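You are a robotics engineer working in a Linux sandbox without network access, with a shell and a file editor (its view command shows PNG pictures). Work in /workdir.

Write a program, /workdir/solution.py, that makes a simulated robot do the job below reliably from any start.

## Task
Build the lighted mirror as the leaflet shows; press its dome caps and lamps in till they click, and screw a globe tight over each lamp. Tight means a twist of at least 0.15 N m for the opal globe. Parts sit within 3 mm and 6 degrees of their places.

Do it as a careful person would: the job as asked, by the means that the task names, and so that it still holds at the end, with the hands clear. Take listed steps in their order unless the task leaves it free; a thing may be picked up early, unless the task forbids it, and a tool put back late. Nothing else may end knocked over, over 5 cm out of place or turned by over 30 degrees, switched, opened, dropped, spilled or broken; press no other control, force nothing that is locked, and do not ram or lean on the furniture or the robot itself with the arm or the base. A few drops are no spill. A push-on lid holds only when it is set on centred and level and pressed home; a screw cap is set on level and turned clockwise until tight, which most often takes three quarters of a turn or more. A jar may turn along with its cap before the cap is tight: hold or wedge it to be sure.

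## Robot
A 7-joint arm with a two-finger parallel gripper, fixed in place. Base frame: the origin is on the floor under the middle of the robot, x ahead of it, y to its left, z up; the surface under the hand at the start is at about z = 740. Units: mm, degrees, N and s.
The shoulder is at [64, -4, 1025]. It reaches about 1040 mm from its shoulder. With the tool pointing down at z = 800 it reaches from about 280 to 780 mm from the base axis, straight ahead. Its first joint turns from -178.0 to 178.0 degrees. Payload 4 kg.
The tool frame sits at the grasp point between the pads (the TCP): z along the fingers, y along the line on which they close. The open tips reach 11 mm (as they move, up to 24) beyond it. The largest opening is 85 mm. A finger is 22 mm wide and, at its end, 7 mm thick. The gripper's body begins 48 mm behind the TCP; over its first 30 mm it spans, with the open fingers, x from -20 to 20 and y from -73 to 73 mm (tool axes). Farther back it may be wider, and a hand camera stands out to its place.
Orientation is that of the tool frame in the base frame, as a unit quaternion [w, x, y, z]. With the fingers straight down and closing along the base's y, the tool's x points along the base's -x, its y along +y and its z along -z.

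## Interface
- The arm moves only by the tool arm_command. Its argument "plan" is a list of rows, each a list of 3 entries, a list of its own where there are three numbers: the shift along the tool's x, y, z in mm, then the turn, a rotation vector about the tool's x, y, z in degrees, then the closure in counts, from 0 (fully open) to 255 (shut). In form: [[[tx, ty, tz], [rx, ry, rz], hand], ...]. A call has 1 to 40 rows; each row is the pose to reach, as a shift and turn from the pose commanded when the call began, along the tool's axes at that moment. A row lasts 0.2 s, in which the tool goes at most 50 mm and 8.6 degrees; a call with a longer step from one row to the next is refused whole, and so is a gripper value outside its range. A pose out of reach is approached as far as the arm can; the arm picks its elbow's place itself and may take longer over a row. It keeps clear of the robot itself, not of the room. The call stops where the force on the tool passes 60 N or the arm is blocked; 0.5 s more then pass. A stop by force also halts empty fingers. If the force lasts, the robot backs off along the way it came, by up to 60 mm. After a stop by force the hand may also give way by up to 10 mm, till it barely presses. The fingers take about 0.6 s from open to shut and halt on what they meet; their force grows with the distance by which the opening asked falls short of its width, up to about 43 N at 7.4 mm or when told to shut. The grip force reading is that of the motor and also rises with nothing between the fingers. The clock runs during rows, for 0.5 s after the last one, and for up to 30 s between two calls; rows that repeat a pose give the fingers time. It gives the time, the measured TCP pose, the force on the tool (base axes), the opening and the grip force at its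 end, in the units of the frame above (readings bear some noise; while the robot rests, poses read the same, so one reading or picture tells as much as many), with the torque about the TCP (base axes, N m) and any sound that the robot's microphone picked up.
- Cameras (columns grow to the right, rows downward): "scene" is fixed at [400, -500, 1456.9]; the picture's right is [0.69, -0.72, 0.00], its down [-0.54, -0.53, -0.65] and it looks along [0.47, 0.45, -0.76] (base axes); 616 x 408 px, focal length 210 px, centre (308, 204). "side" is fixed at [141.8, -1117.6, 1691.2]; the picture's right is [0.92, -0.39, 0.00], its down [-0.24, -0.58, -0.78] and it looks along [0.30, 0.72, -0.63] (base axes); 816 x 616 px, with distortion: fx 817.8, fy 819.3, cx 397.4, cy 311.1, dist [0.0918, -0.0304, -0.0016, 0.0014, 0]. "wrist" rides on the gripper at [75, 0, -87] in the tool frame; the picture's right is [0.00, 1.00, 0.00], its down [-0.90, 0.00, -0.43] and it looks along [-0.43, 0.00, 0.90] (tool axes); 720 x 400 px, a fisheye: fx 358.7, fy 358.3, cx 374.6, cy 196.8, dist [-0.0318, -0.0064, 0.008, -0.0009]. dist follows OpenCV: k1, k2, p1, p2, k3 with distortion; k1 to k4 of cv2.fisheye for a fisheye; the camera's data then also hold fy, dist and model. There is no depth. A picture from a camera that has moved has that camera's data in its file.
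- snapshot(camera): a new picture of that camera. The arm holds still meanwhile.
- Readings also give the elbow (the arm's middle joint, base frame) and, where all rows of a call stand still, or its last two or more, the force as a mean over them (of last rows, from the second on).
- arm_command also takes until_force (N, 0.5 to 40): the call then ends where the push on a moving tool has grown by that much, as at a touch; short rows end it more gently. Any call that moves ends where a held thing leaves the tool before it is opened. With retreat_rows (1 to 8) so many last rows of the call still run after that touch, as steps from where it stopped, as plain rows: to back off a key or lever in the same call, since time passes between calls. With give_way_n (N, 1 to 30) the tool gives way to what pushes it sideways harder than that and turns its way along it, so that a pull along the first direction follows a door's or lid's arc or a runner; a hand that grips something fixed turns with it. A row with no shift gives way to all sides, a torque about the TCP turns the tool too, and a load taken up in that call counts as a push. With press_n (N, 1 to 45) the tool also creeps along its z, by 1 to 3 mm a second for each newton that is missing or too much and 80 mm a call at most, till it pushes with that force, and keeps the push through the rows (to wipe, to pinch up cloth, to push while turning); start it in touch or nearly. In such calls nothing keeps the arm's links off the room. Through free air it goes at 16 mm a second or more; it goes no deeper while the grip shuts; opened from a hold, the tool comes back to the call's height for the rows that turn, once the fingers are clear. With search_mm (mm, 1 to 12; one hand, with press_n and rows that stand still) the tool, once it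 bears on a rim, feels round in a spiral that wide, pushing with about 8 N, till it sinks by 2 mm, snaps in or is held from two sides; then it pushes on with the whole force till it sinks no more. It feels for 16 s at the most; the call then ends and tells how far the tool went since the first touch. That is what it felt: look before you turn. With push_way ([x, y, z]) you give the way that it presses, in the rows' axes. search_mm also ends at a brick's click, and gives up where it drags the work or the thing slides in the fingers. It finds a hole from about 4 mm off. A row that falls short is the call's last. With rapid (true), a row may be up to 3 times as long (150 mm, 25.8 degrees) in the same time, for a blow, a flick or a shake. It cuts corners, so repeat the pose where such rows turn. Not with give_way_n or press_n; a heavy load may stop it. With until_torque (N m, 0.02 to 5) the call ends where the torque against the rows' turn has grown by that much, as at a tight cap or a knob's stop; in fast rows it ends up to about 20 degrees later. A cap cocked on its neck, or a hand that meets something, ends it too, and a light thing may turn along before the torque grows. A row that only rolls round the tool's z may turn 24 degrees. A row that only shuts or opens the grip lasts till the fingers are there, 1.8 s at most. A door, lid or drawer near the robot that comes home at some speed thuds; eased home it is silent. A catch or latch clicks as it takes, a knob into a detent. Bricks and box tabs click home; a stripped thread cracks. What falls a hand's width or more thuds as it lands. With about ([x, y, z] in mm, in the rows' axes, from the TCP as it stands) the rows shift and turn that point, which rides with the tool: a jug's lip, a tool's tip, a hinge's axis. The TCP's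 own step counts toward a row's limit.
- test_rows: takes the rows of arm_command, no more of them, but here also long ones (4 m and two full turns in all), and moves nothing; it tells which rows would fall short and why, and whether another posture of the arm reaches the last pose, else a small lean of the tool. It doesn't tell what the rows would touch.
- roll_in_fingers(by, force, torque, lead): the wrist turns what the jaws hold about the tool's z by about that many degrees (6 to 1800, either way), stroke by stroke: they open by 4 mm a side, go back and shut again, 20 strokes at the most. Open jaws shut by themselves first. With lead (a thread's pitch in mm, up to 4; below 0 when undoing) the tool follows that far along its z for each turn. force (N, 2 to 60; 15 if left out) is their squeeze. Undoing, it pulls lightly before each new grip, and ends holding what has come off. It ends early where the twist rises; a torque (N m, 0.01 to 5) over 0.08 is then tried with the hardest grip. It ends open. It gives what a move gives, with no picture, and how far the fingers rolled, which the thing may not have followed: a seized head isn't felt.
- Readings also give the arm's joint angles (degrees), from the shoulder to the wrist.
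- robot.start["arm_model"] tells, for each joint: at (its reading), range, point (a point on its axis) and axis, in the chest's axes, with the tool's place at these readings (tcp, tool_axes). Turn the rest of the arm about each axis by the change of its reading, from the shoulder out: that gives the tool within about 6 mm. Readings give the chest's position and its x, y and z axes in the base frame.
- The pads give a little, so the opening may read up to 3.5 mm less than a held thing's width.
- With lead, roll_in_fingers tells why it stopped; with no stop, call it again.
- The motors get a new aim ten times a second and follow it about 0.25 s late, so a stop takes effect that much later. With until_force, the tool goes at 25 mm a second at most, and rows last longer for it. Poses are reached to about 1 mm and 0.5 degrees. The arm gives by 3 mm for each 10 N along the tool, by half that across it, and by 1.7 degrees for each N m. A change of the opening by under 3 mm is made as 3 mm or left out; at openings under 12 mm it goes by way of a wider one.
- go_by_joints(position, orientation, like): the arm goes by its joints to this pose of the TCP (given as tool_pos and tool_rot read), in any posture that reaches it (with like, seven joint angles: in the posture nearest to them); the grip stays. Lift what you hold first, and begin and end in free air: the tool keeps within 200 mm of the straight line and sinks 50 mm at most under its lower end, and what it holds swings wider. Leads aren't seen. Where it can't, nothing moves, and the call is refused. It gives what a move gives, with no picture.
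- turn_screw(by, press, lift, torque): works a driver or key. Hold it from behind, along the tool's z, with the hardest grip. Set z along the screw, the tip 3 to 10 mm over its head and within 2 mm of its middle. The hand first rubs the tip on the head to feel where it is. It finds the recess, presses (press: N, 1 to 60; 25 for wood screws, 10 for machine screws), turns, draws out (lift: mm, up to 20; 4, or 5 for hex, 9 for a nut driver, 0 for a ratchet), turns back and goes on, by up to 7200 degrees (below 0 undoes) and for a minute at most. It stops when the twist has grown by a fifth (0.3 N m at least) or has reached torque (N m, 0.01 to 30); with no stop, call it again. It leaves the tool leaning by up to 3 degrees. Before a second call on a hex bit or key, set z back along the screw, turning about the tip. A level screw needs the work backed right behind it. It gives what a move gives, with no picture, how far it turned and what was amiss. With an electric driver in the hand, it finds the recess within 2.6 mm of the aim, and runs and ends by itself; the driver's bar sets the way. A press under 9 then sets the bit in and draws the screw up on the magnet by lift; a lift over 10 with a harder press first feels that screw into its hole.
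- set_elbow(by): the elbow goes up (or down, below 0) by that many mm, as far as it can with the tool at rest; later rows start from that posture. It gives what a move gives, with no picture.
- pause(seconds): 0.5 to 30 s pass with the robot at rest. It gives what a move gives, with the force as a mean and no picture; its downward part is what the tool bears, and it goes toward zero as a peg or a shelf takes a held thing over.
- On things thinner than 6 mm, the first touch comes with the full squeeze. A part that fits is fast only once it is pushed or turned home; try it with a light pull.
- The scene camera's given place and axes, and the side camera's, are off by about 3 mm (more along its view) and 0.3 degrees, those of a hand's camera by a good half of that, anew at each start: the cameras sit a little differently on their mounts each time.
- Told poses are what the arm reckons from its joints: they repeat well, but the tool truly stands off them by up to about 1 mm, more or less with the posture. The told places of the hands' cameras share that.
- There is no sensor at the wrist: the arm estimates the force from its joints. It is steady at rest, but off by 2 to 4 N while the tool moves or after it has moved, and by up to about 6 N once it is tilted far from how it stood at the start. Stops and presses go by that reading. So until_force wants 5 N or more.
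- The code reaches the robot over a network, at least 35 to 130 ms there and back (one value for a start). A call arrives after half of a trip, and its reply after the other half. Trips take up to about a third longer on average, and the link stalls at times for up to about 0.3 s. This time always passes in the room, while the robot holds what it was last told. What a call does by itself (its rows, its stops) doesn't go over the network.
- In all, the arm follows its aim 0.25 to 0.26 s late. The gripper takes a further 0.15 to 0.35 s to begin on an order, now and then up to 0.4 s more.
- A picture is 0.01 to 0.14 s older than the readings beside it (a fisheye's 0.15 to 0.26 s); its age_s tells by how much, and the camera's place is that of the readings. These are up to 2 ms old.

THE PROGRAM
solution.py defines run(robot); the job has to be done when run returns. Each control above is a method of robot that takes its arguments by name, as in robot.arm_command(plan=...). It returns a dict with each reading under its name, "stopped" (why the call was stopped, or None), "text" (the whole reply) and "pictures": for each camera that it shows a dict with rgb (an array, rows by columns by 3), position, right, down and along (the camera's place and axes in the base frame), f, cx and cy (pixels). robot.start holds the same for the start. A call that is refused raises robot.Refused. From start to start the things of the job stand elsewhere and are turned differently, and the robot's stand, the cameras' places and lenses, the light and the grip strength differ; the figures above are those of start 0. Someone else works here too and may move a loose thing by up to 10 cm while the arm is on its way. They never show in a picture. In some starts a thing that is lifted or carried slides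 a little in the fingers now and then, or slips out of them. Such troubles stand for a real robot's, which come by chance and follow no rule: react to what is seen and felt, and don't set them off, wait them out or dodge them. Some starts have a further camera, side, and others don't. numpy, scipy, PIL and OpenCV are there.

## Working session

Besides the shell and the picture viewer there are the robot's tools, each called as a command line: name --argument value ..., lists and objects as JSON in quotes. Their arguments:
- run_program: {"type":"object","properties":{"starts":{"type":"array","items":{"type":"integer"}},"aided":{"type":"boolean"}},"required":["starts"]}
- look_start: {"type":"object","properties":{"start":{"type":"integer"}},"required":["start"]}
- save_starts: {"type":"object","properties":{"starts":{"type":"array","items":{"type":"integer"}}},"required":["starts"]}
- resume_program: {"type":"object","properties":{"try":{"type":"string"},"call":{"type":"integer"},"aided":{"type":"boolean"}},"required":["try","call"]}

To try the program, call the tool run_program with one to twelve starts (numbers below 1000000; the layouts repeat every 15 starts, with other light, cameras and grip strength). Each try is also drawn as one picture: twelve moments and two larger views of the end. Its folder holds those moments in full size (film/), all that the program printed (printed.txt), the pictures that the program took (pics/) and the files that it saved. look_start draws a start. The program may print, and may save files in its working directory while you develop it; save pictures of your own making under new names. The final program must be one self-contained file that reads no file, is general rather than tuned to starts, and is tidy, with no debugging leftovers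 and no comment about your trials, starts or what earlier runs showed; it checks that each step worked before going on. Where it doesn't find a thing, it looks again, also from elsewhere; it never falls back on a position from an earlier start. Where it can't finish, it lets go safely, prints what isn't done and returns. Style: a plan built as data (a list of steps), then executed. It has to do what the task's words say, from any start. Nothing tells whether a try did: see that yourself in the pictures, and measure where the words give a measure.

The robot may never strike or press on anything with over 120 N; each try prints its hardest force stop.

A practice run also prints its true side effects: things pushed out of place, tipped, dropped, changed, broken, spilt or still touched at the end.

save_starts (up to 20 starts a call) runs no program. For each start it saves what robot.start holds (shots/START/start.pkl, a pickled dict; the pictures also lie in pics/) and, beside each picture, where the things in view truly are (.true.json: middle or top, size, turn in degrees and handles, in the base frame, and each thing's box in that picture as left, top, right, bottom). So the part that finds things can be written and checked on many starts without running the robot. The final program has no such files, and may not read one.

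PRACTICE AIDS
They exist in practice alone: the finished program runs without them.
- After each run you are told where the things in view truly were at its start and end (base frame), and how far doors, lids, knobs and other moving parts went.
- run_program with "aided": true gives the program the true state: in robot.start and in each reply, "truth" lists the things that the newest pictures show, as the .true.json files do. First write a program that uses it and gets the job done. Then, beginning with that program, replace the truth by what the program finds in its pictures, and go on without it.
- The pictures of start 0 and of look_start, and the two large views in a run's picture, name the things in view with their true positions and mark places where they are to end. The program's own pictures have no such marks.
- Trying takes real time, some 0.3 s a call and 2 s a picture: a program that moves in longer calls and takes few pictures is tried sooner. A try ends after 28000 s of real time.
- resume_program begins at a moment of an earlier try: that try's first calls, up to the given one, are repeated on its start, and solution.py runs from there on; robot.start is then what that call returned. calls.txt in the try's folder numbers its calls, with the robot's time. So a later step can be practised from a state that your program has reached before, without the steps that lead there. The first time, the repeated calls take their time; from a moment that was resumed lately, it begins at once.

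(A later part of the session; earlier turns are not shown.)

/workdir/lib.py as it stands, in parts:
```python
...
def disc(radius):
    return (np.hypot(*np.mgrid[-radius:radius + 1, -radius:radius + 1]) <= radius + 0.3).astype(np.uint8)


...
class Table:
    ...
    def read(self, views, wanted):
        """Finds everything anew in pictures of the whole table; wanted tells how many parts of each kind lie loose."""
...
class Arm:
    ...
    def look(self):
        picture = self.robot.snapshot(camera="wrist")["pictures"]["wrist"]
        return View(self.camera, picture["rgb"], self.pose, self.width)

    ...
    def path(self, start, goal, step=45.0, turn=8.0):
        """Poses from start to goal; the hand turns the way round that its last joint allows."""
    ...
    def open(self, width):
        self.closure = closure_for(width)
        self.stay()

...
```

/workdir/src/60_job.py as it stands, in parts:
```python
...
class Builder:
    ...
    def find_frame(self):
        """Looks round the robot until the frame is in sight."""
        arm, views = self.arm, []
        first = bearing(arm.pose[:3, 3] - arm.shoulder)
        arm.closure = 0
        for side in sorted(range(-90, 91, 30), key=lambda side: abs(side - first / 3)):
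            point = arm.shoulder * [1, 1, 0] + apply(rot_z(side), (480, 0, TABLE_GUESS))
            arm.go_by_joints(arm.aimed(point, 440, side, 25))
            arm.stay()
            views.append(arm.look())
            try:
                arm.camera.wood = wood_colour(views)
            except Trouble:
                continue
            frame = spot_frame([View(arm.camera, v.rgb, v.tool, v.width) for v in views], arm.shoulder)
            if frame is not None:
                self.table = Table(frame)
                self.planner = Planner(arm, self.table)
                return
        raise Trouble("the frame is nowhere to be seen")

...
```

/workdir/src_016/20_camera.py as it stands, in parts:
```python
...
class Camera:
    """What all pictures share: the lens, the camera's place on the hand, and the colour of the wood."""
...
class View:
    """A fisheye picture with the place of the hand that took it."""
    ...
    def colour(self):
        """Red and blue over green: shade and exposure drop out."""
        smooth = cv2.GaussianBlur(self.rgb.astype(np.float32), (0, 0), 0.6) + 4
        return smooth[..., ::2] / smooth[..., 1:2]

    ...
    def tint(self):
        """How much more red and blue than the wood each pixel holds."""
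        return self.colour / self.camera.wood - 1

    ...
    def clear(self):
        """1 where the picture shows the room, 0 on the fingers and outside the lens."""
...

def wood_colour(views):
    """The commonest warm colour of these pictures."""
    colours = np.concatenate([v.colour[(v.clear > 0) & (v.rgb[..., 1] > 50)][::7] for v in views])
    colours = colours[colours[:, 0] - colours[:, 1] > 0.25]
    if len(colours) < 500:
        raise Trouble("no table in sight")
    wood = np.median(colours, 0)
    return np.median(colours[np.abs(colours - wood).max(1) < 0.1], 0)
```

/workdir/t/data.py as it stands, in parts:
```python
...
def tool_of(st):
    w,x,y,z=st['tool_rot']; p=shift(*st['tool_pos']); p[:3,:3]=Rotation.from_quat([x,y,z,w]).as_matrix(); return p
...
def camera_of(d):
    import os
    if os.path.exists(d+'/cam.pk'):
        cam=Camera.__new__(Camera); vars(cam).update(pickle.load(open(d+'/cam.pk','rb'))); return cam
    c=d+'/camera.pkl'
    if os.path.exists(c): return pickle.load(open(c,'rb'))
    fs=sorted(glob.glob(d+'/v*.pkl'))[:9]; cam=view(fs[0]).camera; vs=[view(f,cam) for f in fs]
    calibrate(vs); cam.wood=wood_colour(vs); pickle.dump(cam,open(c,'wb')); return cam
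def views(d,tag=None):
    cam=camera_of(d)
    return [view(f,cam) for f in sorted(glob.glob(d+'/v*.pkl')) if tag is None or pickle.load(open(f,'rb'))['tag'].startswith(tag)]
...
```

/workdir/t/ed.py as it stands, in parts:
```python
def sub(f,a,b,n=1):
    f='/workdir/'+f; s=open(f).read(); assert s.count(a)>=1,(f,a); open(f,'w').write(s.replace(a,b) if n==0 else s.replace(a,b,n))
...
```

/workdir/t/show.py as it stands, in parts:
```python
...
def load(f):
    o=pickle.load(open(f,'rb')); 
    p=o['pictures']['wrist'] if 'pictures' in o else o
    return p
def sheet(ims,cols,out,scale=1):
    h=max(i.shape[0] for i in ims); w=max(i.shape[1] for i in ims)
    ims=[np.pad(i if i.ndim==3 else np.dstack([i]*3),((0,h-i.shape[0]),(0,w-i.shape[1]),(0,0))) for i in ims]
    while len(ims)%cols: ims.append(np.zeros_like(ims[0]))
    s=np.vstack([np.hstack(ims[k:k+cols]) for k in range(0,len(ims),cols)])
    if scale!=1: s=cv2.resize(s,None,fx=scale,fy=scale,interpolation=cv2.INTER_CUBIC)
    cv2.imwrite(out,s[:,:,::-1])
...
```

run_program --starts '[1,2,3,4,6,8,10,11,12,13,14]' --aided true

```text
start 1: the program ran to its end; ended at 1342 s after 745 calls; force stops 0; side effects: none; picture: runs/016_start1/film.png
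truly, at the start (base frame, mm): mirror frame middle [596.0, -106.0, 757.0], turned -90.0 degrees; mirror pane middle [595.0, -370.0, 767.0], turned -90.0 degrees; dome cap middle [586.0, -556.0, 747.0], turned -80.0 degrees; dome cap middle [473.0, -544.0, 747.0], turned -86.0 degrees; dome cap middle [387.0, -255.0, 747.0], turned 41.0 degrees; dome cap middle [802.0, -364.0, 747.0], turned -17.0 degrees; capsule lamp middle [680.0, 217.0, 755.0], turned -54.0 degrees; capsule lamp middle [736.0, 104.0, 747.0], turned -93.0 degrees; capsule lamp middle [492.0, 322.0, 747.0], turned -151.0 degrees; capsule lamp middle [471.0, 192.0, 747.0], turned 127.0 degrees; capsule lamp middle [622.0, 333.0, 747.0], turned -24.0 degrees; capsule lamp middle [476.0, 285.0, 751.0], turned -180.0 degrees; opal globe middle [605.0, 264.0, 771.0], turned -90.0 degrees; opal globe middle [605.0, 190.0, 771.0], turned -90.0 degrees; opal globe middle [693.0, 92.0, 771.0], turned 177.0 degrees; opal globe middle [697.0, 303.0, 771.0], turned -157.0 degrees
truly, at the end (base frame, mm): mirror frame middle [594.0, -106.0, 757.0], turned -90.0 degrees; mirror pane middle [594.0, -106.0, 773.0], turned -90.0 degrees; dome cap middle [515.0, -46.0, 773.0], turned 45.0 degrees; dome cap middle [674.0, -166.0, 773.0], turned -100.0 degrees; dome cap middle [675.0, -46.0, 773.0], turned 162.0 degrees; dome cap middle [514.0, -166.0, 773.0], turned -62.0 degrees; capsule lamp middle [595.0, 8.0, 782.0], turned 91.0 degrees; capsule lamp middle [513.0, 8.0, 782.0], turned -91.0 degrees; capsule lamp middle [512.0, -220.0, 782.0], turned 88.0 degrees; capsule lamp middle [594.0, -220.0, 782.0], turned 89.0 degrees; capsule lamp middle [676.0, -220.0, 782.0], turned 91.0 degrees; capsule lamp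 middle [677.0, 8.0, 782.0], turned -90.0 degrees; opal globe middle [677.0, 8.0, 789.0], turned 22.0 degrees; opal globe middle [676.0, -220.0, 789.0], turned -25.0 degrees; opal globe middle [594.0, -220.0, 789.0], turned -119.0 degrees; opal globe middle [595.0, 8.0, 789.0], turned -105.0 degrees
The mirror is built.

start 2: the program ran to its end; ended at 1482 s after 844 calls; force stops 0; side effects: none; picture: runs/016_start2/film.png
truly, at the start (base frame, mm): mirror frame middle [600.0, -5.0, 757.0], turned -90.0 degrees; mirror pane middle [595.0, -270.0, 767.0], turned -90.0 degrees; dome cap middle [619.0, -394.0, 755.0], turned 91.0 degrees; dome cap middle [419.0, -257.0, 747.0], turned 88.0 degrees; dome cap middle [601.0, -480.0, 747.0], turned -155.0 degrees; dome cap middle [409.0, -197.0, 747.0], turned -45.0 degrees; capsule lamp middle [429.0, 212.0, 747.0], turned 36.0 degrees; capsule lamp middle [519.0, 165.0, 751.0], turned -72.0 degrees; capsule lamp middle [472.0, 305.0, 747.0], turned 105.0 degrees; capsule lamp middle [628.0, 452.0, 747.0], turned 149.0 degrees; capsule lamp middle [440.0, 261.0, 747.0], turned -161.0 degrees; capsule lamp middle [672.0, 327.0, 755.0], turned -121.0 degrees; opal globe middle [605.0, 364.0, 771.0], turned -90.0 degrees; opal globe middle [605.0, 290.0, 771.0], turned -90.0 degrees; opal globe middle [532.0, 472.0, 763.0], turned 95.0 degrees; opal globe middle [356.0, 277.0, 763.0], turned 146.0 degrees
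truly, at the end (base frame, mm): mirror frame middle [597.0, -6.0, 757.0], turned -90.0 degrees; mirror pane middle [598.0, -7.0, 773.0], turned -90.0 degrees; dome cap middle [517.0, 54.0, 773.0], turned -179.0 degrees; dome cap middle [678.0, -65.0, 773.0], turned 41.0 degrees; dome cap middle [518.0, -66.0, 773.0], turned 40.0 degrees; dome cap middle [677.0, 55.0, 773.0], turned 75.0 degrees; capsule lamp middle [679.0, 109.0, 782.0], turned -90.0 degrees; capsule lamp middle [515.0, 108.0, 782.0], turned 90.0 degrees; capsule lamp middle [516.0, -120.0, 782.0], turned 90.0 degrees; capsule lamp middle [597.0, 108.0, 782.0], turned 87.0 degrees; capsule lamp middle [680.0, -119.0, 782.0], turned -91.0 degrees; capsule lamp middle [598.0, -120.0, 782.0], turned -90.0 degrees; opal globe middle [598.0, -120.0, 789.0], turned -147.0 degrees; opal globe middle [680.0, -119.0, 789.0], turned -13.0 degrees; opal globe middle [516.0, -120.0, 789.0], turned 130.0 degrees; opal globe middle [679.0, 109.0, 789.0], turned -91.0 degrees
Trouble: the dome cap is not where it was.
Trouble: the capsule lamp is not where it was.
The mirror is built.

start 3: the program ran to its end; ended at 1667 s after 938 calls; force stops 0; side effects: none; picture: runs/016_start3/film.png
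truly, at the start (base frame, mm): mirror frame middle [649.0, -152.0, 757.0], turned -85.0 degrees; mirror pane middle [662.0, -421.0, 767.0], turned -92.0 degrees; dome cap middle [747.0, -525.0, 755.0], turned -27.0 degrees; dome cap middle [453.0, -560.0, 747.0], turned 123.0 degrees; dome cap middle [428.0, -295.0, 747.0], turned 71.0 degrees; dome cap middle [548.0, -607.0, 747.0], turned 96.0 degrees; capsule lamp middle [729.0, 188.0, 755.0], turned -88.0 degrees; capsule lamp middle [474.0, 220.0, 747.0], turned -115.0 degrees; capsule lamp middle [548.0, 291.0, 747.0], turned -61.0 degrees; capsule lamp middle [500.0, 110.0, 747.0], turned -141.0 degrees; capsule lamp middle [547.0, 175.0, 755.0], turned -79.0 degrees; capsule lamp middle [510.0, 220.0, 747.0], turned 106.0 degrees; opal globe middle [655.0, 214.0, 771.0], turned -90.0 degrees; opal globe middle [655.0, 140.0, 771.0], turned -90.0 degrees; opal globe middle [387.0, 82.0, 763.0], turned 45.0 degrees; opal globe middle [375.0, -10.0, 763.0], turned -92.0 degrees
truly, at the end (base frame, mm): mirror frame middle [649.0, -152.0, 757.0], turned -85.0 degrees; mirror pane middle [648.0, -152.0, 773.0], turned -85.0 degrees; dome cap middle [574.0, -218.0, 773.0], turned 146.0 degrees; dome cap middle [733.0, -206.0, 773.0], turned 174.0 degrees; dome cap middle [724.0, -86.0, 773.0], turned -164.0 degrees; dome cap middle [564.0, -99.0, 773.0], turned -167.0 degrees; capsule lamp middle [576.0, -272.0, 782.0], turned 95.0 degrees; capsule lamp middle [639.0, -38.0, 782.0], turned -86.0 degrees; capsule lamp middle [721.0, -32.0, 782.0], turned -86.0 degrees; capsule lamp middle [558.0, -45.0, 782.0], turned 94.0 degrees; capsule lamp middle [658.0, -266.0, 782.0], turned 94.0 degrees; capsule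 lamp middle [739.0, -259.0, 782.0], turned 93.0 degrees; opal globe middle [639.0, -38.0, 789.0], turned -56.0 degrees; opal globe middle [721.0, -32.0, 789.0], turned -5.0 degrees; opal globe middle [658.0, -266.0, 789.0], turned -125.0 degrees; opal globe middle [558.0, -45.0, 789.0], turned 22.0 degrees
Trouble: what the hand held has slipped out.
Trouble: no room for the fingers round the capsule lamp.
Trouble: the capsule lamp did not click.
The mirror is built.

start 4: the program ran to its end; ended at 1547 s after 878 calls; force stops 0; side effects: none; picture: runs/016_start4/film.png
truly, at the start (base frame, mm): mirror frame middle [622.0, -196.0, 757.0], turned -91.0 degrees; mirror pane middle [595.0, -470.0, 767.0], turned -90.0 degrees; dome cap middle [410.0, -496.0, 747.0], turned 13.0 degrees; dome cap middle [823.0, -551.0, 747.0], turned -97.0 degrees; dome cap middle [452.0, -337.0, 747.0], turned -54.0 degrees; dome cap middle [706.0, -651.0, 747.0], turned 74.0 degrees; capsule lamp middle [542.0, 4.0, 755.0], turned 1.0 degrees; capsule lamp middle [735.0, 65.0, 747.0], turned 176.0 degrees; capsule lamp middle [777.0, 27.0, 747.0], turned 163.0 degrees; capsule lamp middle [464.0, 6.0, 747.0], turned -139.0 degrees; capsule lamp middle [613.0, -8.0, 755.0], turned -5.0 degrees; capsule lamp middle [734.0, 111.0, 747.0], turned 151.0 degrees; opal globe middle [605.0, 164.0, 771.0], turned -90.0 degrees; opal globe middle [605.0, 90.0, 771.0], turned -90.0 degrees; opal globe middle [796.0, 199.0, 763.0], turned 132.0 degrees; opal globe middle [368.0, 209.0, 763.0], turned 131.0 degrees
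truly, at the end (base frame, mm): mirror frame middle [622.0, -195.0, 757.0], turned -91.0 degrees; mirror pane middle [622.0, -194.0, 773.0], turned -91.0 degrees; dome cap middle [542.0, -133.0, 773.0], turned 102.0 degrees; dome cap middle [701.0, -256.0, 773.0], turned -26.0 degrees; dome cap middle [702.0, -136.0, 773.0], turned -71.0 degrees; dome cap middle [541.0, -253.0, 773.0], turned 160.0 degrees; capsule lamp middle [538.0, -307.0, 782.0], turned 90.0 degrees; capsule lamp middle [620.0, -309.0, 782.0], turned 88.0 degrees; capsule lamp middle [541.0, -79.0, 782.0], turned -91.0 degrees; capsule lamp middle [623.0, -81.0, 782.0], turned -91.0 degrees; capsule lamp middle [702.0, -310.0, 782.0], turned 89.0 degrees; capsule lamp middle [705.0, -82.0, 782.0], turned -93.0 degrees; opal globe middle [705.0, -82.0, 789.0], turned -11.0 degrees; opal globe middle [623.0, -81.0, 789.0], turned 20.0 degrees; opal globe middle [702.0, -310.0, 789.0], turned 86.0 degrees; opal globe middle [541.0, -79.0, 789.0], turned -119.0 degrees
Trouble: the capsule lamp is not where it was.
Trouble: the capsule lamp is not where it was.
The mirror is built.

start 6: the program ran to its end; ended at 1464 s after 808 calls; force stops 0; side effects: none; picture: runs/016_start6/film.png
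truly, at the start (base frame, mm): mirror frame middle [595.0, -60.0, 757.0], turned -92.0 degrees; mirror pane middle [595.0, -320.0, 767.0], turned -90.0 degrees; dome cap middle [438.0, -353.0, 747.0], turned 148.0 degrees; dome cap middle [612.0, -423.0, 755.0], turned -104.0 degrees; dome cap middle [547.0, -490.0, 747.0], turned 116.0 degrees; dome cap middle [711.0, -494.0, 747.0], turned 74.0 degrees; capsule lamp middle [442.0, 284.0, 747.0], turned -5.0 degrees; capsule lamp middle [538.0, 115.0, 751.0], turned -90.0 degrees; capsule lamp middle [537.0, 389.0, 747.0], turned 7.0 degrees; capsule lamp middle [463.0, 155.0, 747.0], turned -50.0 degrees; capsule lamp middle [692.0, 373.0, 747.0], turned -133.0 degrees; capsule lamp middle [501.0, 302.0, 755.0], turned 5.0 degrees; opal globe middle [605.0, 314.0, 771.0], turned -90.0 degrees; opal globe middle [605.0, 240.0, 771.0], turned -90.0 degrees; opal globe middle [375.0, 79.0, 763.0], turned 59.0 degrees; opal globe middle [595.0, 432.0, 763.0], turned 101.0 degrees
truly, at the end (base frame, mm): mirror frame middle [595.0, -60.0, 757.0], turned -92.0 degrees; mirror pane middle [595.0, -61.0, 773.0], turned -92.0 degrees; dome cap middle [677.0, -3.0, 773.0], turned 146.0 degrees; dome cap middle [674.0, -122.0, 773.0], turned -16.0 degrees; dome cap middle [517.0, 2.0, 773.0], turned -110.0 degrees; dome cap middle [514.0, -118.0, 773.0], turned 162.0 degrees; capsule lamp middle [592.0, -174.0, 782.0], turned -91.0 degrees; capsule lamp middle [681.0, 51.0, 782.0], turned 90.0 degrees; capsule lamp middle [674.0, -177.0, 782.0], turned 90.0 degrees; capsule lamp middle [599.0, 54.0, 782.0], turned -92.0 degrees; capsule lamp middle [517.0, 56.0, 782.0], turned 89.0 degrees; capsule lamp middle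 [510.0, -172.0, 782.0], turned 88.0 degrees; opal globe middle [681.0, 51.0, 789.0], turned 35.0 degrees; opal globe middle [674.0, -177.0, 789.0], turned -26.0 degrees; opal globe middle [510.0, -172.0, 789.0], turned -91.0 degrees; opal globe middle [599.0, 54.0, 789.0], turned -137.0 degrees
Trouble: the capsule lamp is not where it was.
Trouble: the hand has slid off the place.
The mirror is built.

start 8: the program ran to its end; ended at 1348 s after 751 calls; force stops 0; side effects: none; picture: runs/016_start8/film.png
truly, at the start (base frame, mm): mirror frame middle [600.0, 45.0, 757.0], turned -90.0 degrees; mirror pane middle [596.0, -224.0, 767.0], turned -90.0 degrees; dome cap middle [403.0, -234.0, 747.0], turned 171.0 degrees; dome cap middle [421.0, -118.0, 747.0], turned 40.0 degrees; dome cap middle [502.0, -352.0, 755.0], turned 108.0 degrees; dome cap middle [394.0, -395.0, 747.0], turned -156.0 degrees; capsule lamp middle [473.0, 240.0, 747.0], turned 70.0 degrees; capsule lamp middle [614.0, 524.0, 747.0], turned -179.0 degrees; capsule lamp middle [676.0, 237.0, 755.0], turned 118.0 degrees; capsule lamp middle [466.0, 287.0, 747.0], turned 134.0 degrees; capsule lamp middle [488.0, 386.0, 755.0], turned -47.0 degrees; capsule lamp middle [433.0, 453.0, 747.0], turned 69.0 degrees; opal globe middle [605.0, 414.0, 771.0], turned -90.0 degrees; opal globe middle [605.0, 340.0, 771.0], turned -90.0 degrees; opal globe middle [708.0, 329.0, 771.0], turned -7.0 degrees; opal globe middle [774.0, 409.0, 763.0], turned -136.0 degrees
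truly, at the end (base frame, mm): mirror frame middle [599.0, 45.0, 757.0], turned -90.0 degrees; mirror pane middle [599.0, 45.0, 773.0], turned -90.0 degrees; dome cap middle [519.0, 105.0, 773.0], turned -99.0 degrees; dome cap middle [519.0, -15.0, 773.0], turned -49.0 degrees; dome cap middle [679.0, 106.0, 773.0], turned 123.0 degrees; dome cap middle [679.0, -14.0, 773.0], turned -156.0 degrees; capsule lamp middle [517.0, 159.0, 782.0], turned -91.0 degrees; capsule lamp middle [599.0, -69.0, 782.0], turned -91.0 degrees; capsule lamp middle [681.0, 160.0, 782.0], turned -91.0 degrees; capsule lamp middle [599.0, 159.0, 782.0], turned 89.0 degrees; capsule lamp middle [517.0, -69.0, 782.0], turned 89.0 degrees; capsule lamp middle [681.0, -68.0, 782.0], turned 89.0 degrees; opal globe middle [599.0, -69.0, 789.0], turned -130.0 degrees; opal globe middle [681.0, 160.0, 789.0], turned -23.0 degrees; opal globe middle [517.0, -69.0, 789.0], turned 104.0 degrees; opal globe middle [517.0, 159.0, 789.0], turned -41.0 degrees
The mirror is built.

start 10: the program ran to its end; ended at 1875 s after 1199 calls; force stops 0; side effects: none; picture: runs/016_start10/film.png
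truly, at the start (base frame, mm): mirror frame middle [600.0, -5.0, 757.0], turned -90.0 degrees; mirror pane middle [595.0, -270.0, 767.0], turned -90.0 degrees; dome cap middle [806.0, -308.0, 747.0], turned -100.0 degrees; dome cap middle [450.0, -472.0, 747.0], turned 51.0 degrees; dome cap middle [426.0, -143.0, 747.0], turned -32.0 degrees; dome cap middle [458.0, -423.0, 747.0], turned -159.0 degrees; capsule lamp middle [553.0, 279.0, 755.0], turned -22.0 degrees; capsule lamp middle [588.0, 267.0, 755.0], turned -93.0 degrees; capsule lamp middle [445.0, 395.0, 747.0], turned 45.0 degrees; capsule lamp middle [457.0, 368.0, 747.0], turned -22.0 degrees; capsule lamp middle [458.0, 58.0, 747.0], turned 83.0 degrees; capsule lamp middle [463.0, 289.0, 747.0], turned 97.0 degrees; opal globe middle [605.0, 364.0, 771.0], turned -90.0 degrees; opal globe middle [605.0, 290.0, 771.0], turned -90.0 degrees; opal globe middle [870.0, 221.0, 763.0], turned 142.0 degrees; opal globe middle [837.0, 362.0, 763.0], turned -116.0 degrees
truly, at the end (base frame, mm): mirror frame middle [599.0, -5.0, 757.0], turned -90.0 degrees; mirror pane middle [600.0, -4.0, 773.0], turned -90.0 degrees; dome cap middle [519.0, -65.0, 773.0], turned -172.0 degrees; dome cap middle [679.0, 55.0, 773.0], turned 53.0 degrees; dome cap middle [519.0, 55.0, 773.0], turned 58.0 degrees; dome cap middle [679.0, -65.0, 773.0], turned -127.0 degrees; capsule lamp middle [517.0, 109.0, 782.0], turned 90.0 degrees; capsule lamp middle [518.0, -119.0, 782.0], turned 90.0 degrees; capsule lamp middle [682.0, -119.0, 782.0], turned 90.0 degrees; capsule lamp middle [600.0, -119.0, 782.0], turned -91.0 degrees; capsule lamp middle [599.0, 109.0, 782.0], turned 88.0 degrees; capsule lamp middle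 [681.0, 109.0, 782.0], turned 90.0 degrees; opal globe middle [682.0, -119.0, 789.0], turned 20.0 degrees; opal globe middle [681.0, 109.0, 789.0], turned 3.0 degrees; opal globe middle [870.0, 221.0, 763.0], turned 142.0 degrees; opal globe middle [518.0, -119.0, 789.0], turned 56.0 degrees
Trouble: the capsule lamp did not click.
Trouble: no room for the fingers round the capsule lamp.
Trouble: no room for the fingers round the opal globe.
Trouble: no room for the fingers round the opal globe.
Trouble: no room for the fingers round the opal globe.
Trouble: no room for the fingers round the opal globe.
Trouble: no room for the fingers round the opal globe.
Trouble: no room for the fingers round the opal globe.
Trouble: no room for the fingers round the opal globe.
Trouble: no room for the fingers round the opal globe.
Not done: screw on globe 6.

start 11: the program ran to its end; ended at 1604 s after 921 calls; force stops 0; side effects: none; picture: runs/016_start11/film.png
truly, at the start (base frame, mm): mirror frame middle [569.0, 41.0, 757.0], turned -88.0 degrees; mirror pane middle [595.0, -220.0, 767.0], turned -90.0 degrees; dome cap middle [727.0, -137.0, 747.0], turned -135.0 degrees; dome cap middle [578.0, -395.0, 747.0], turned -145.0 degrees; dome cap middle [405.0, -160.0, 747.0], turned -139.0 degrees; dome cap middle [821.0, -280.0, 747.0], turned -57.0 degrees; capsule lamp middle [656.0, 228.0, 755.0], turned 47.0 degrees; capsule lamp middle [597.0, 229.0, 755.0], turned -142.0 degrees; capsule lamp middle [477.0, 466.0, 747.0], turned 119.0 degrees; capsule lamp middle [586.0, 290.0, 755.0], turned 88.0 degrees; capsule lamp middle [460.0, 393.0, 747.0], turned 66.0 degrees; capsule lamp middle [725.0, 232.0, 747.0], turned -9.0 degrees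; opal globe middle [605.0, 414.0, 771.0], turned -90.0 degrees; opal globe middle [605.0, 340.0, 771.0], turned -90.0 degrees; opal globe middle [844.0, 328.0, 763.0], turned -154.0 degrees; opal globe middle [531.0, 521.0, 763.0], turned -108.0 degrees
truly, at the end (base frame, mm): mirror frame middle [569.0, 41.0, 757.0], turned -88.0 degrees; mirror pane middle [568.0, 41.0, 773.0], turned -88.0 degrees; dome cap middle [487.0, 99.0, 773.0], turned -43.0 degrees; dome cap middle [651.0, -16.0, 773.0], turned 170.0 degrees; dome cap middle [647.0, 104.0, 773.0], turned -47.0 degrees; dome cap middle [491.0, -21.0, 773.0], turned 37.0 degrees; capsule lamp middle [379.0, -357.0, 747.0], turned 90.0 degrees; capsule lamp middle [597.0, 229.0, 755.0], turned -140.0 degrees; capsule lamp middle [478.0, 465.0, 747.0], turned -70.0 degrees; capsule lamp middle [586.0, 290.0, 755.0], turned 89.0 degrees; capsule lamp middle [410.0, -322.0, 747.0], turned 120.0 degrees; capsule lamp middle [725.0, 232.0, 747.0], turned -9.0 degrees; opal globe middle [605.0, 414.0, 771.0], turned -90.0 degrees; opal globe middle [605.0, 340.0, 771.0], turned -90.0 degrees; opal globe middle [844.0, 328.0, 763.0], turned -154.0 degrees; opal globe middle [531.0, 521.0, 763.0], turned -108.0 degrees
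Trouble: the frame is nowhere to be seen.
Trouble: the frame is nowhere to be seen.
Trouble: the frame is nowhere to be seen.
Trouble: the frame is nowhere to be seen.
Trouble: the frame is nowhere to be seen.
Trouble: the frame is nowhere to be seen.
Trouble: the fingers met something beside the capsule lamp.
Trouble: what the hand held has slipped out.
Trouble: the capsule lamp did not click.
Trouble: the capsule lamp is not where it was.
Trouble: could not get a good hold of a capsule lamp.
Trouble: the capsule lamp is not where it was.
Trouble: the capsule lamp is not where it was.
Trouble: the fingers met something beside the capsule lamp.
Not done: press in lamp 1; press in lamp 2; press in lamp 3; press in lamp 4; press in lamp 5; press in lamp 6; screw on globe 1; screw on globe 2; screw on globe 3; screw on globe 4; screw on globe 5; screw on globe 6.

start 12: the program ran to its end; ended at 1702 s after 920 calls; force stops 0; side effects: none; picture: runs/016_start12/film.png
truly, at the start (base frame, mm): mirror frame middle [600.0, 45.0, 757.0], turned -90.0 degrees; mirror pane middle [595.0, -220.0, 767.0], turned -90.0 degrees; dome cap middle [421.0, -209.0, 747.0], turned 144.0 degrees; dome cap middle [644.0, -419.0, 747.0], turned 21.0 degrees; dome cap middle [503.0, -448.0, 747.0], turned 33.0 degrees; dome cap middle [674.0, -381.0, 747.0], turned 42.0 degrees; capsule lamp middle [498.0, 299.0, 755.0], turned 61.0 degrees; capsule lamp middle [690.0, 430.0, 755.0], turned -63.0 degrees; capsule lamp middle [739.0, 328.0, 747.0], turned 69.0 degrees; capsule lamp middle [447.0, 305.0, 747.0], turned 92.0 degrees; capsule lamp middle [456.0, 410.0, 747.0], turned -134.0 degrees; capsule lamp middle [453.0, 122.0, 747.0], turned 126.0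 degrees; opal globe middle [605.0, 414.0, 771.0], turned -90.0 degrees; opal globe middle [605.0, 340.0, 771.0], turned -90.0 degrees; opal globe middle [600.0, 240.0, 771.0], turned 52.0 degrees; opal globe middle [362.0, 190.0, 763.0], turned -163.0 degrees
truly, at the end (base frame, mm): mirror frame middle [599.0, 46.0, 757.0], turned -90.0 degrees; mirror pane middle [599.0, 46.0, 773.0], turned -90.0 degrees; dome cap middle [679.0, 106.0, 773.0], turned -87.0 degrees; dome cap middle [519.0, -14.0, 773.0], turned -159.0 degrees; dome cap middle [679.0, -14.0, 773.0], turned 48.0 degrees; dome cap middle [519.0, 106.0, 773.0], turned -137.0 degrees; capsule lamp middle [516.0, -68.0, 782.0], turned 89.0 degrees; capsule lamp middle [598.0, -68.0, 782.0], turned -91.0 degrees; capsule lamp middle [599.0, 160.0, 782.0], turned -90.0 degrees; capsule lamp middle [680.0, -68.0, 782.0], turned 89.0 degrees; capsule lamp middle [681.0, 160.0, 782.0], turned 86.0 degrees; capsule lamp middle [517.0, 160.0, 782.0], turned 89.0 degrees; opal globe middle [516.0, -68.0, 789.0], turned -132.0 degrees; opal globe middle [598.0, -68.0, 789.0], turned -40.0 degrees; opal globe middle [680.0, -68.0, 789.0], turned 164.0 degrees; opal globe middle [599.0, 160.0, 789.0], turned 55.0 degrees
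Trouble: what the hand held has slipped out.
The mirror is built.

start 13: the program ran to its end; ended at 2368 s after 1381 calls; force stops 0; side effects: none; picture: runs/016_start13/film.png
truly, at the start (base frame, mm): mirror frame middle [564.0, -111.0, 757.0], turned -91.0 degrees; mirror pane middle [601.0, -380.0, 767.0], turned -90.0 degrees; dome cap middle [372.0, -413.0, 747.0], turned 22.0 degrees; dome cap middle [634.0, -501.0, 755.0], turned -6.0 degrees; dome cap middle [494.0, -485.0, 755.0], turned 56.0 degrees; dome cap middle [458.0, -411.0, 747.0], turned 0.0 degrees; capsule lamp middle [836.0, 170.0, 747.0], turned -24.0 degrees; capsule lamp middle [676.0, 288.0, 755.0], turned -137.0 degrees; capsule lamp middle [765.0, 294.0, 747.0], turned -153.0 degrees; capsule lamp middle [458.0, 175.0, 747.0], turned -95.0 degrees; capsule lamp middle [673.0, 46.0, 747.0], turned 98.0 degrees; capsule lamp middle [496.0, 173.0, 755.0], turned 16.0 degrees; opal globe middle [605.0, 264.0, 771.0], turned -90.0 degrees; opal globe middle [605.0, 190.0, 771.0], turned -90.0 degrees; opal globe middle [682.0, 141.0, 771.0], turned -81.0 degrees; opal globe middle [585.0, 355.0, 763.0], turned -78.0 degrees
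truly, at the end (base frame, mm): mirror frame middle [562.0, -110.0, 757.0], turned -91.0 degrees; mirror pane middle [562.0, -110.0, 773.0], turned -91.0 degrees; dome cap middle [641.0, -172.0, 773.0], turned -66.0 degrees; dome cap middle [481.0, -169.0, 773.0], turned 80.0 degrees; dome cap middle [483.0, -49.0, 773.0], turned 142.0 degrees; dome cap middle [643.0, -52.0, 773.0], turned 89.0 degrees; capsule lamp middle [482.0, 5.0, 782.0], turned -91.0 degrees; capsule lamp middle [560.0, -224.0, 782.0], turned 87.0 degrees; capsule lamp middle [642.0, -226.0, 782.0], turned -90.0 degrees; capsule lamp middle [646.0, 2.0, 782.0], turned -91.0 degrees; capsule lamp middle [564.0, 4.0, 782.0], turned -93.0 degrees; capsule lamp middle [478.0, -223.0, 782.0], turned 91.0 degrees; opal globe middle [642.0, -226.0, 789.0], turned -25.0 degrees; opal globe middle [560.0, -224.0, 789.0], turned 3.0 degrees; opal globe middle [478.0, -223.0, 789.0], turned -106.0 degrees; opal globe middle [564.0, 4.0, 789.0], turned 30.0 degrees
Trouble: the dome cap is not where it was.
Trouble: the capsule lamp did not click.
Trouble: the hand has slid off the place.
Trouble: the globe does not go over the lamp.
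Trouble: the globe does not go over the lamp.
Trouble: the globe does not go over the lamp.
Trouble: the globe does not go over the lamp.
Trouble: the globe does not go over the lamp.
Trouble: the globe does not go over the lamp.
Trouble: the globe does not go over the lamp.
Trouble: the globe does not go over the lamp.
Not done: screw on globe 6.

start 14: the program ran to its end; ended at 2012 s after 1168 calls; force stops 0; side effects: none; picture: runs/016_start14/film.png
truly, at the start (base frame, mm): mirror frame middle [597.0, -103.0, 757.0], turned -93.0 degrees; mirror pane middle [595.0, -370.0, 767.0], turned -90.0 degrees; dome cap middle [403.0, -548.0, 747.0], turned -164.0 degrees; dome cap middle [307.0, -416.0, 747.0], turned -89.0 degrees; dome cap middle [533.0, -507.0, 755.0], turned 15.0 degrees; dome cap middle [851.0, -434.0, 747.0], turned -13.0 degrees; capsule lamp middle [492.0, 323.0, 747.0], turned 100.0 degrees; capsule lamp middle [609.0, 367.0, 747.0], turned 47.0 degrees; capsule lamp middle [611.0, 318.0, 747.0], turned -163.0 degrees; capsule lamp middle [454.0, 335.0, 747.0], turned -166.0 degrees; capsule lamp middle [553.0, 345.0, 747.0], turned 119.0 degrees; capsule lamp middle [662.0, 244.0, 755.0], turned 33.0 degrees; opal globe middle [605.0, 264.0, 771.0], turned -90.0 degrees; opal globe middle [605.0, 190.0, 771.0], turned -90.0 degrees; opal globe middle [838.0, 99.0, 761.0], turned 27.0 degrees; opal globe middle [849.0, 165.0, 763.0], turned -30.0 degrees
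truly, at the end (base frame, mm): mirror frame middle [596.0, -102.0, 757.0], turned -93.0 degrees; mirror pane middle [596.0, -102.0, 773.0], turned -93.0 degrees; dome cap middle [672.0, -166.0, 773.0], turned -17.0 degrees; dome cap middle [679.0, -47.0, 773.0], turned -118.0 degrees; dome cap middle [519.0, -38.0, 773.0], turned 101.0 degrees; dome cap middle [513.0, -158.0, 773.0], turned -46.0 degrees; capsule lamp middle [590.0, -216.0, 782.0], turned -92.0 degrees; capsule lamp middle [520.0, 16.0, 782.0], turned 86.0 degrees; capsule lamp middle [508.0, -212.0, 782.0], turned 88.0 degrees; capsule lamp middle [602.0, 12.0, 782.0], turned -92.0 degrees; capsule lamp middle [672.0, -220.0, 782.0], turned 84.0 degrees; capsule lamp middle [684.0, 7.0, 782.0], turned -92.0 degrees; opal globe middle [590.0, -216.0, 789.0], turned 1.0 degrees; opal globe middle [672.0, -220.0, 789.0], turned -28.0 degrees; opal globe middle [520.0, 16.0, 789.0], turned 20.0 degrees; opal globe middle [508.0, -212.0, 789.0], turned 154.0 degrees
Trouble: the dome cap is not where it was.
Trouble: the capsule lamp is not where it was.
Trouble: the fingers met something beside the opal globe.
Trouble: the opal globe is not where it was.
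Trouble: no room for the fingers round the opal globe.
Trouble: the globe does not go over the lamp.
The mirror is built.
```

```bash
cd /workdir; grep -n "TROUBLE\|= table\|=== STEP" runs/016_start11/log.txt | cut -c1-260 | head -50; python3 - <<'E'
from t.data import *
d='runs/016_start11'; fs=sorted(glob.glob(d+'/v*.pkl')); print(camera_of(d).wood,[camera_of(x).wood for x in sorted(glob.glob('runs/016*'))])
vs=views(d,'first'); print(len(vs))
sheet([cv2.resize(v.rgb,None,fx=.6,fy=.6) for v in vs[:4]+vs[-2:]],3,'v/a.png')
E
```

```text
1:=== STEP lay_pane None call 0
5:!!! TROUBLE no table in sight
24:!!! TROUBLE the frame is nowhere to be seen
30:!!! TROUBLE no table in sight
34:!!! TROUBLE no table in sight
50:!!! TROUBLE the frame is nowhere to be seen
56:!!! TROUBLE no table in sight
75:!!! TROUBLE the frame is nowhere to be seen
81:!!! TROUBLE no table in sight
85:!!! TROUBLE no table in sight
101:!!! TROUBLE the frame is nowhere to be seen
107:!!! TROUBLE no table in sight
126:!!! TROUBLE the frame is nowhere to be seen
132:!!! TROUBLE no table in sight
136:!!! TROUBLE no table in sight
152:!!! TROUBLE the frame is nowhere to be seen
158:!!! TROUBLE no table in sight
204:= table [568.9  41.3 740. ] [('dome cap', 4, 4), ('capsule lamp', 6, 6), ('opal globe', 6, 6)] ['rack', 'leaflet'] mount [ 73.    -0.56 -85.98] weak [('opal globe', array([198. , -34.8,  33.5]), 0.66), ('capsule lamp', array([ 43.4, 189.9,   8.4]), 0.62), 
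229:=== STEP press_in dome cap call 199
259:=== STEP press_in dome cap call 221
289:=== STEP press_in dome cap call 243
319:=== STEP press_in dome cap call 265
352:=== STEP press_in capsule lamp call 291
366:!!! TROUBLE the fingers met something beside the capsule lamp
396:= table [569.1  40.8 740. ] [('dome cap', 0, 0), ('capsule lamp', 6, 6), ('opal globe', 6, 6)] ['rack', 'leaflet'] mount [ 73.    -0.56 -85.98] weak [('opal globe', array([217.2, -50.2,  36. ]), 0.67), ('capsule lamp', array([109.6, 181.8,  12.2]), 0.67), 
410:!!! TROUBLE what the hand held has slipped out
439:= table [569.1  40.6 740. ] [('dome cap', 0, 0), ('capsule lamp', 6, 6), ('opal globe', 6, 6)] ['rack', 'leaflet'] mount [ 73.    -0.56 -85.98] weak [('opal globe', array([216.6, -47.4,  33.6]), 0.68), ('capsule lamp', array([ 88.7, 172.6,   8.9]), 0.65), 
603:!!! TROUBLE the capsule lamp did not click
646:= table [568.8  40.2 740. ] [('dome cap', 0, 0), ('capsule lamp', 6, 6), ('opal globe', 6, 6)] ['rack', 'leaflet'] mount [ 73.    -0.56 -85.98] weak [('opal globe', array([217. , -48.3,  35.4]), 0.67), ('capsule lamp', array([ 19.3, 259.3,   7.7]), 0.7), (
651:!!! TROUBLE the capsule lamp is not where it was
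680:= table [569.   41.5 740. ] [('dome cap', 0, 0), ('capsule lamp', 6, 6), ('opal globe', 6, 6)] ['rack'] mount [ 73.    -0.56 -85.98] weak [('capsule lamp', array([170.9, 185.7,   9.3]), 0.69), ('capsule lamp', array([ 41.4, 190.6,  12.1]), 0.62), ('capsule
870:!!! TROUBLE could not get a good hold of a capsule lamp
900:= table [569.   41.1 740. ] [('dome cap', 0, 0), ('capsule lamp', 6, 6), ('opal globe', 6, 6)] ['rack'] mount [ 73.    -0.56 -85.98] weak [('capsule lamp', array([ 26.9, 176.6,  11.1]), 0.62), ('capsule lamp', array([-80.3, 432.6,   6.9]), 0.62), ('capsule
905:!!! TROUBLE the capsule lamp is not where it was
934:= table [569.3  40.7 740. ] [('dome cap', 0, 0), ('capsule lamp', 6, 6), ('opal globe', 6, 6)] ['rack'] mount [ 73.    -0.56 -85.98] weak [('capsule lamp', array([149.6, 173.9,   7.2]), 0.67), ('capsule lamp', array([ 24.3, 257.3,  14.7]), 0.64), ('capsule
939:!!! TROUBLE the capsule lamp is not where it was
971:= table [568.9  40.9 740. ] [('dome cap', 0, 0), ('capsule lamp', 6, 6), ('opal globe', 6, 6)] ['rack'] mount [ 73.    -0.56 -85.98] weak [('capsule lamp', array([ 22.4, 257.7,   8.8]), 0.69), ('capsule lamp', array([310.6, 294. ,   6.5]), 0.67), ('capsule
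985:!!! TROUBLE the fingers met something beside the capsule lamp
[1.03 0.75] [array([1.12, 0.75], dtype=float32), array([1.13, 0.76], dtype=float32), array([1.03, 0.75], dtype=float32), array([1.14, 0.73], dtype=float32), array([1.18, 0.73], dtype=float32), array([1.15, 0.75], dtype=float32), array([1.12, 0.78], dtype=float32), array([1.16, 0.75], dtype=float32), array([1.06, 0.77], dtype=float32), array([1.12, 0.78], dtype=float32), array([1.15, 0.77], dtype=float32)]
48
```

View /workdir/v/a.png

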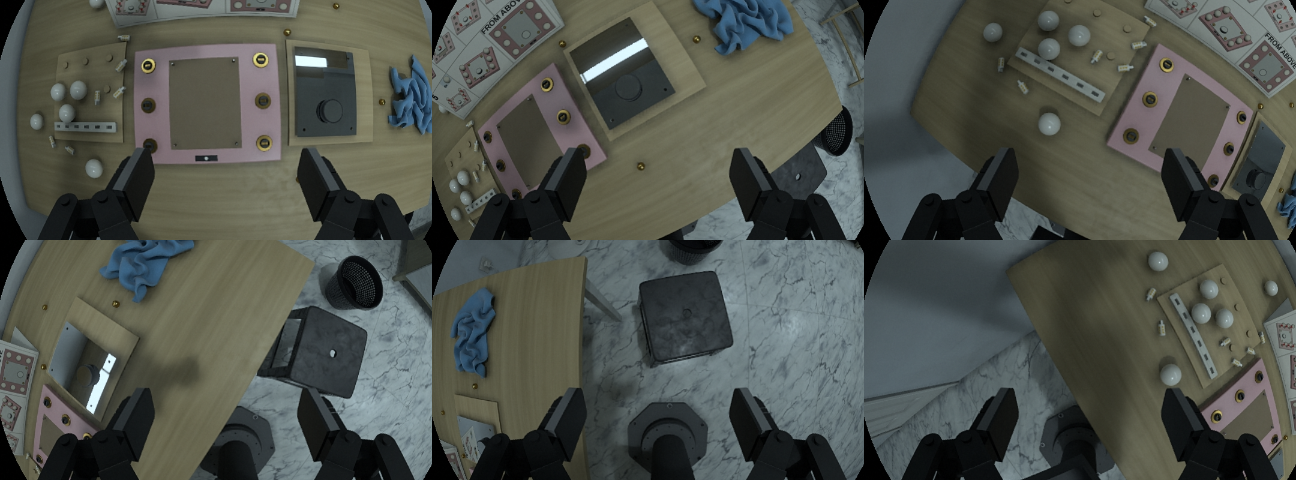

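save_starts --starts '[100,101,102,103,104,105,106,107,108,109,110,111,112,113,114,115,116,117,118,119]'

```text
shots/100: start.pkl, pics/000_scene.true.json, pics/000_wrist.true.json, pics/000_side.true.json
shots/101: start.pkl, pics/000_scene.true.json, pics/000_wrist.true.json, pics/000_side.true.json
shots/102: start.pkl, pics/000_scene.true.json, pics/000_wrist.true.json, pics/000_side.true.json
shots/103: start.pkl, pics/000_scene.true.json, pics/000_wrist.true.json, pics/000_side.true.json
shots/104: start.pkl, pics/000_scene.true.json, pics/000_wrist.true.json, pics/000_side.true.json
shots/105: start.pkl, pics/000_scene.true.json, pics/000_wrist.true.json, pics/000_side.true.json
shots/106: start.pkl, pics/000_scene.true.json, pics/000_wrist.true.json, pics/000_side.true.json
shots/107: start.pkl, pics/000_scene.true.json, pics/000_wrist.true.json, pics/000_side.true.json
shots/108: start.pkl, pics/000_scene.true.json, pics/000_wrist.true.json, pics/000_side.true.json
shots/109: start.pkl, pics/000_scene.true.json, pics/000_wrist.true.json, pics/000_side.true.json
shots/110: start.pkl, pics/000_scene.true.json, pics/000_wrist.true.json, pics/000_side.true.json
shots/111: start.pkl, pics/000_scene.true.json, pics/000_wrist.true.json, pics/000_side.true.json
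shots/112: start.pkl, pics/000_scene.true.json, pics/000_wrist.true.json, pics/000_side.true.json
shots/113: start.pkl, pics/000_scene.true.json, pics/000_wrist.true.json, pics/000_side.true.json
shots/114: start.pkl, pics/000_scene.true.json, pics/000_wrist.true.json, pics/000_side.true.json
shots/115: start.pkl, pics/000_scene.true.json, pics/000_wrist.true.json, pics/000_side.true.json
shots/116: start.pkl, pics/000_scene.true.json, pics/000_wrist.true.json, pics/000_side.true.json
shots/117: start.pkl, pics/000_scene.true.json, pics/000_wrist.true.json, pics/000_side.true.json
shots/118: start.pkl, pics/000_scene.true.json, pics/000_wrist.true.json, pics/000_side.true.json
shots/119: start.pkl, pics/000_scene.true.json, pics/000_wrist.true.json, pics/000_side.true.json
```

save_starts --starts '[120,121,122,123,124,125,126,127,128,129,130,131,132,133,134,135,136,137,138,139]'

```text
shots/120: start.pkl, pics/000_scene.true.json, pics/000_wrist.true.json, pics/000_side.true.json
shots/121: start.pkl, pics/000_scene.true.json, pics/000_wrist.true.json, pics/000_side.true.json
shots/122: start.pkl, pics/000_scene.true.json, pics/000_wrist.true.json, pics/000_side.true.json
shots/123: start.pkl, pics/000_scene.true.json, pics/000_wrist.true.json, pics/000_side.true.json
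shots/124: start.pkl, pics/000_scene.true.json, pics/000_wrist.true.json, pics/000_side.true.json
shots/125: start.pkl, pics/000_scene.true.json, pics/000_wrist.true.json, pics/000_side.true.json
shots/126: start.pkl, pics/000_scene.true.json, pics/000_wrist.true.json, pics/000_side.true.json
shots/127: start.pkl, pics/000_scene.true.json, pics/000_wrist.true.json, pics/000_side.true.json
shots/128: start.pkl, pics/000_scene.true.json, pics/000_wrist.true.json, pics/000_side.true.json
shots/129: start.pkl, pics/000_scene.true.json, pics/000_wrist.true.json, pics/000_side.true.json
shots/130: start.pkl, pics/000_scene.true.json, pics/000_wrist.true.json, pics/000_side.true.json
shots/131: start.pkl, pics/000_scene.true.json, pics/000_wrist.true.json, pics/000_side.true.json
shots/132: start.pkl, pics/000_scene.true.json, pics/000_wrist.true.json, pics/000_side.true.json
shots/133: start.pkl, pics/000_scene.true.json, pics/000_wrist.true.json, pics/000_side.true.json
shots/134: start.pkl, pics/000_scene.true.json, pics/000_wrist.true.json, pics/000_side.true.json
shots/135: start.pkl, pics/000_scene.true.json, pics/000_wrist.true.json, pics/000_side.true.json
shots/136: start.pkl, pics/000_scene.true.json, pics/000_wrist.true.json, pics/000_side.true.json
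shots/137: start.pkl, pics/000_scene.true.json, pics/000_wrist.true.json, pics/000_side.true.json
shots/138: start.pkl, pics/000_scene.true.json, pics/000_wrist.true.json, pics/000_side.true.json
shots/139: start.pkl, pics/000_scene.true.json, pics/000_wrist.true.json, pics/000_side.true.json
```

save_starts --starts '[140,141,142,143,144,145,146,147,148,149,150,151,152,153,154,155,156,157,158,159]'

```text
shots/140: start.pkl, pics/000_scene.true.json, pics/000_wrist.true.json, pics/000_side.true.json
shots/141: start.pkl, pics/000_scene.true.json, pics/000_wrist.true.json, pics/000_side.true.json
shots/142: start.pkl, pics/000_scene.true.json, pics/000_wrist.true.json, pics/000_side.true.json
shots/143: start.pkl, pics/000_scene.true.json, pics/000_wrist.true.json, pics/000_side.true.json
shots/144: start.pkl, pics/000_scene.true.json, pics/000_wrist.true.json, pics/000_side.true.json
shots/145: start.pkl, pics/000_scene.true.json, pics/000_wrist.true.json, pics/000_side.true.json
shots/146: start.pkl, pics/000_scene.true.json, pics/000_wrist.true.json, pics/000_side.true.json
shots/147: start.pkl, pics/000_scene.true.json, pics/000_wrist.true.json, pics/000_side.true.json
shots/148: start.pkl, pics/000_scene.true.json, pics/000_wrist.true.json, pics/000_side.true.json
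shots/149: start.pkl, pics/000_scene.true.json, pics/000_wrist.true.json, pics/000_side.true.json
shots/150: start.pkl, pics/000_scene.true.json, pics/000_wrist.true.json, pics/000_side.true.json
shots/151: start.pkl, pics/000_scene.true.json, pics/000_wrist.true.json, pics/000_side.true.json
shots/152: start.pkl, pics/000_scene.true.json, pics/000_wrist.true.json, pics/000_side.true.json
shots/153: start.pkl, pics/000_scene.true.json, pics/000_wrist.true.json, pics/000_side.true.json
shots/154: start.pkl, pics/000_scene.true.json, pics/000_wrist.true.json, pics/000_side.true.json
shots/155: start.pkl, pics/000_scene.true.json, pics/000_wrist.true.json, pics/000_side.true.json
shots/156: start.pkl, pics/000_scene.true.json, pics/000_wrist.true.json, pics/000_side.true.json
shots/157: start.pkl, pics/000_scene.true.json, pics/000_wrist.true.json, pics/000_side.true.json
shots/158: start.pkl, pics/000_scene.true.json, pics/000_wrist.true.json, pics/000_side.true.json
shots/159: start.pkl, pics/000_scene.true.json, pics/000_wrist.true.json, pics/000_side.true.json
```

```bash
cd /workdir && python3 - <<'E'
import sys; sys.path.insert(0,'t')
from ed import *
f='src/20_camera.py'
s=open(f).read(); i=s.index('def wood_colour')
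open(f,'w').write(s[:i]+'''def wood_colour(views):
    """The warmest of the common colours of these pictures."""
    colours = np.concatenate([v.colour[(v.clear > 0) & (v.light > 0.6)][::7] for v in views])
    counts = cv2.GaussianBlur(np.histogram2d(*colours.T, bins=200, range=[(0, 2)] * 2)[0], (0, 0), 2)
    peaks = np.argwhere((counts >= cv2.dilate(counts, disc(5))) & (counts > 0.3 * counts.max()))
    wood = (max(peaks, key=lambda peak: peak[0] - peak[1]) + 0.5) / 100
    return np.median(colours[np.abs(colours - wood).max(1) < 0.07], 0).astype(np.float32)
''')
f='src/60_job.py'
sub(f,'''            views.append(arm.look())
            try:
                arm.camera.wood = wood_colour(views)
            except Trouble:
                continue
''','''            views.append(arm.look())
            arm.camera.wood = wood_colour(views[-1:])
''')
E
./mk.sh; cat > t/w2.py <<'E'
from t.data import *
ims=[];R=[]
for s in list(range(15))+list(range(100,160)):
    st=pickle.load(open('shots/%d/start.pkl'%s,'rb')); p=st['pictures']['wrist']; T=tool_of(st); v=View(Camera(p,T),p['rgb'],T,st['width'])
    w=wood_colour([v]); v.camera.wood=w; g=np.percentile(v.rgb[...,1][v.clear>0],60); m=(np.abs(v.tint).max(-1)<.1)&(v.clear>0)
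    R.append((s,*w,g,v.tint[m][:,1].std(),m.sum()/v.clear.sum()))
    if s>=100: im=cv2.resize(v.rgb,None,fx=.2,fy=.2,interpolation=cv2.INTER_AREA); cv2.putText(im,'%d %.2f %.2f'%(s,*w),(2,10),0,.35,(255,255,0)); ims.append(im)
R=np.array(R); print(np.percentile(R[:,1:],[0,5,50,95,100],axis=0)); print(R[np.argsort(R[:,1]-R[:,2])][[0,1,2,3,4,-3,-2,-1]]); print(R[np.argsort(R[:,3])][:6])
sheet(ims,10,'v/a.png')
for d in sorted(glob.glob('runs/016*')):
    print(d[-7:],camera_of(d).wood,wood_colour(views(d,'first')[:1]),wood_colour(views(d,'survey')[:12]))
E
timeout 500 python3 -m t.w2
```

```text
[[  1.01   0.68  83.     0.02   0.5 ]
 [  1.09   0.72  93.4    0.02   0.56]
 [  1.14   0.75 109.     0.03   0.68]
 [  1.18   0.77 124.3    0.03   0.75]
 [  1.25   0.8  131.     0.04   0.77]]
[[ 11.     1.01   0.8  104.     0.03   0.65]
 [139.     1.06   0.76 124.     0.03   0.71]
 [  4.     1.07   0.76 120.     0.03   0.71]
 [143.     1.09   0.77 130.     0.03   0.65]
 [136.     1.09   0.77 111.     0.03   0.71]
 [126.     1.2    0.72 119.     0.03   0.7 ]
 [108.     1.22   0.69  99.     0.02   0.5 ]
 [125.     1.25   0.68 119.     0.03   0.58]]
[[  3.     1.17   0.75  83.     0.03   0.74]
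 [110.     1.13   0.75  87.     0.03   0.61]
 [146.     1.13   0.74  92.     0.02   0.56]
 [118.     1.14   0.76  92.     0.03   0.63]
 [115.     1.09   0.77  94.     0.02   0.56]
 [  9.     1.13   0.74  94.     0.02   0.52]]
_start1 [1.12 0.75] [1.13 0.75] [1.12 0.75]
start10 [1.13 0.76] [1.13 0.76] [1.13 0.76]
start11 [1.03 0.75] [1.01 0.8 ] [1.  0.8]
start12 [1.14 0.73] [1.15 0.73] [1.14 0.73]
start13 [1.18 0.73] [1.18 0.73] [1.18 0.73]
start14 [1.15 0.75] [1.16 0.75] [1.15 0.75]
_start2 [1.12 0.78] [1.12 0.78] [1.12 0.79]
_start3 [1.16 0.75] [1.17 0.75] [1.16 0.75]
_start4 [1.06 0.77] [1.07 0.76] [1.06 0.77]
_start6 [1.12 0.78] [1.13 0.78] [1.12 0.78]
_start8 [1.15 0.77] [1.15 0.77] [1.15 0.77]
```

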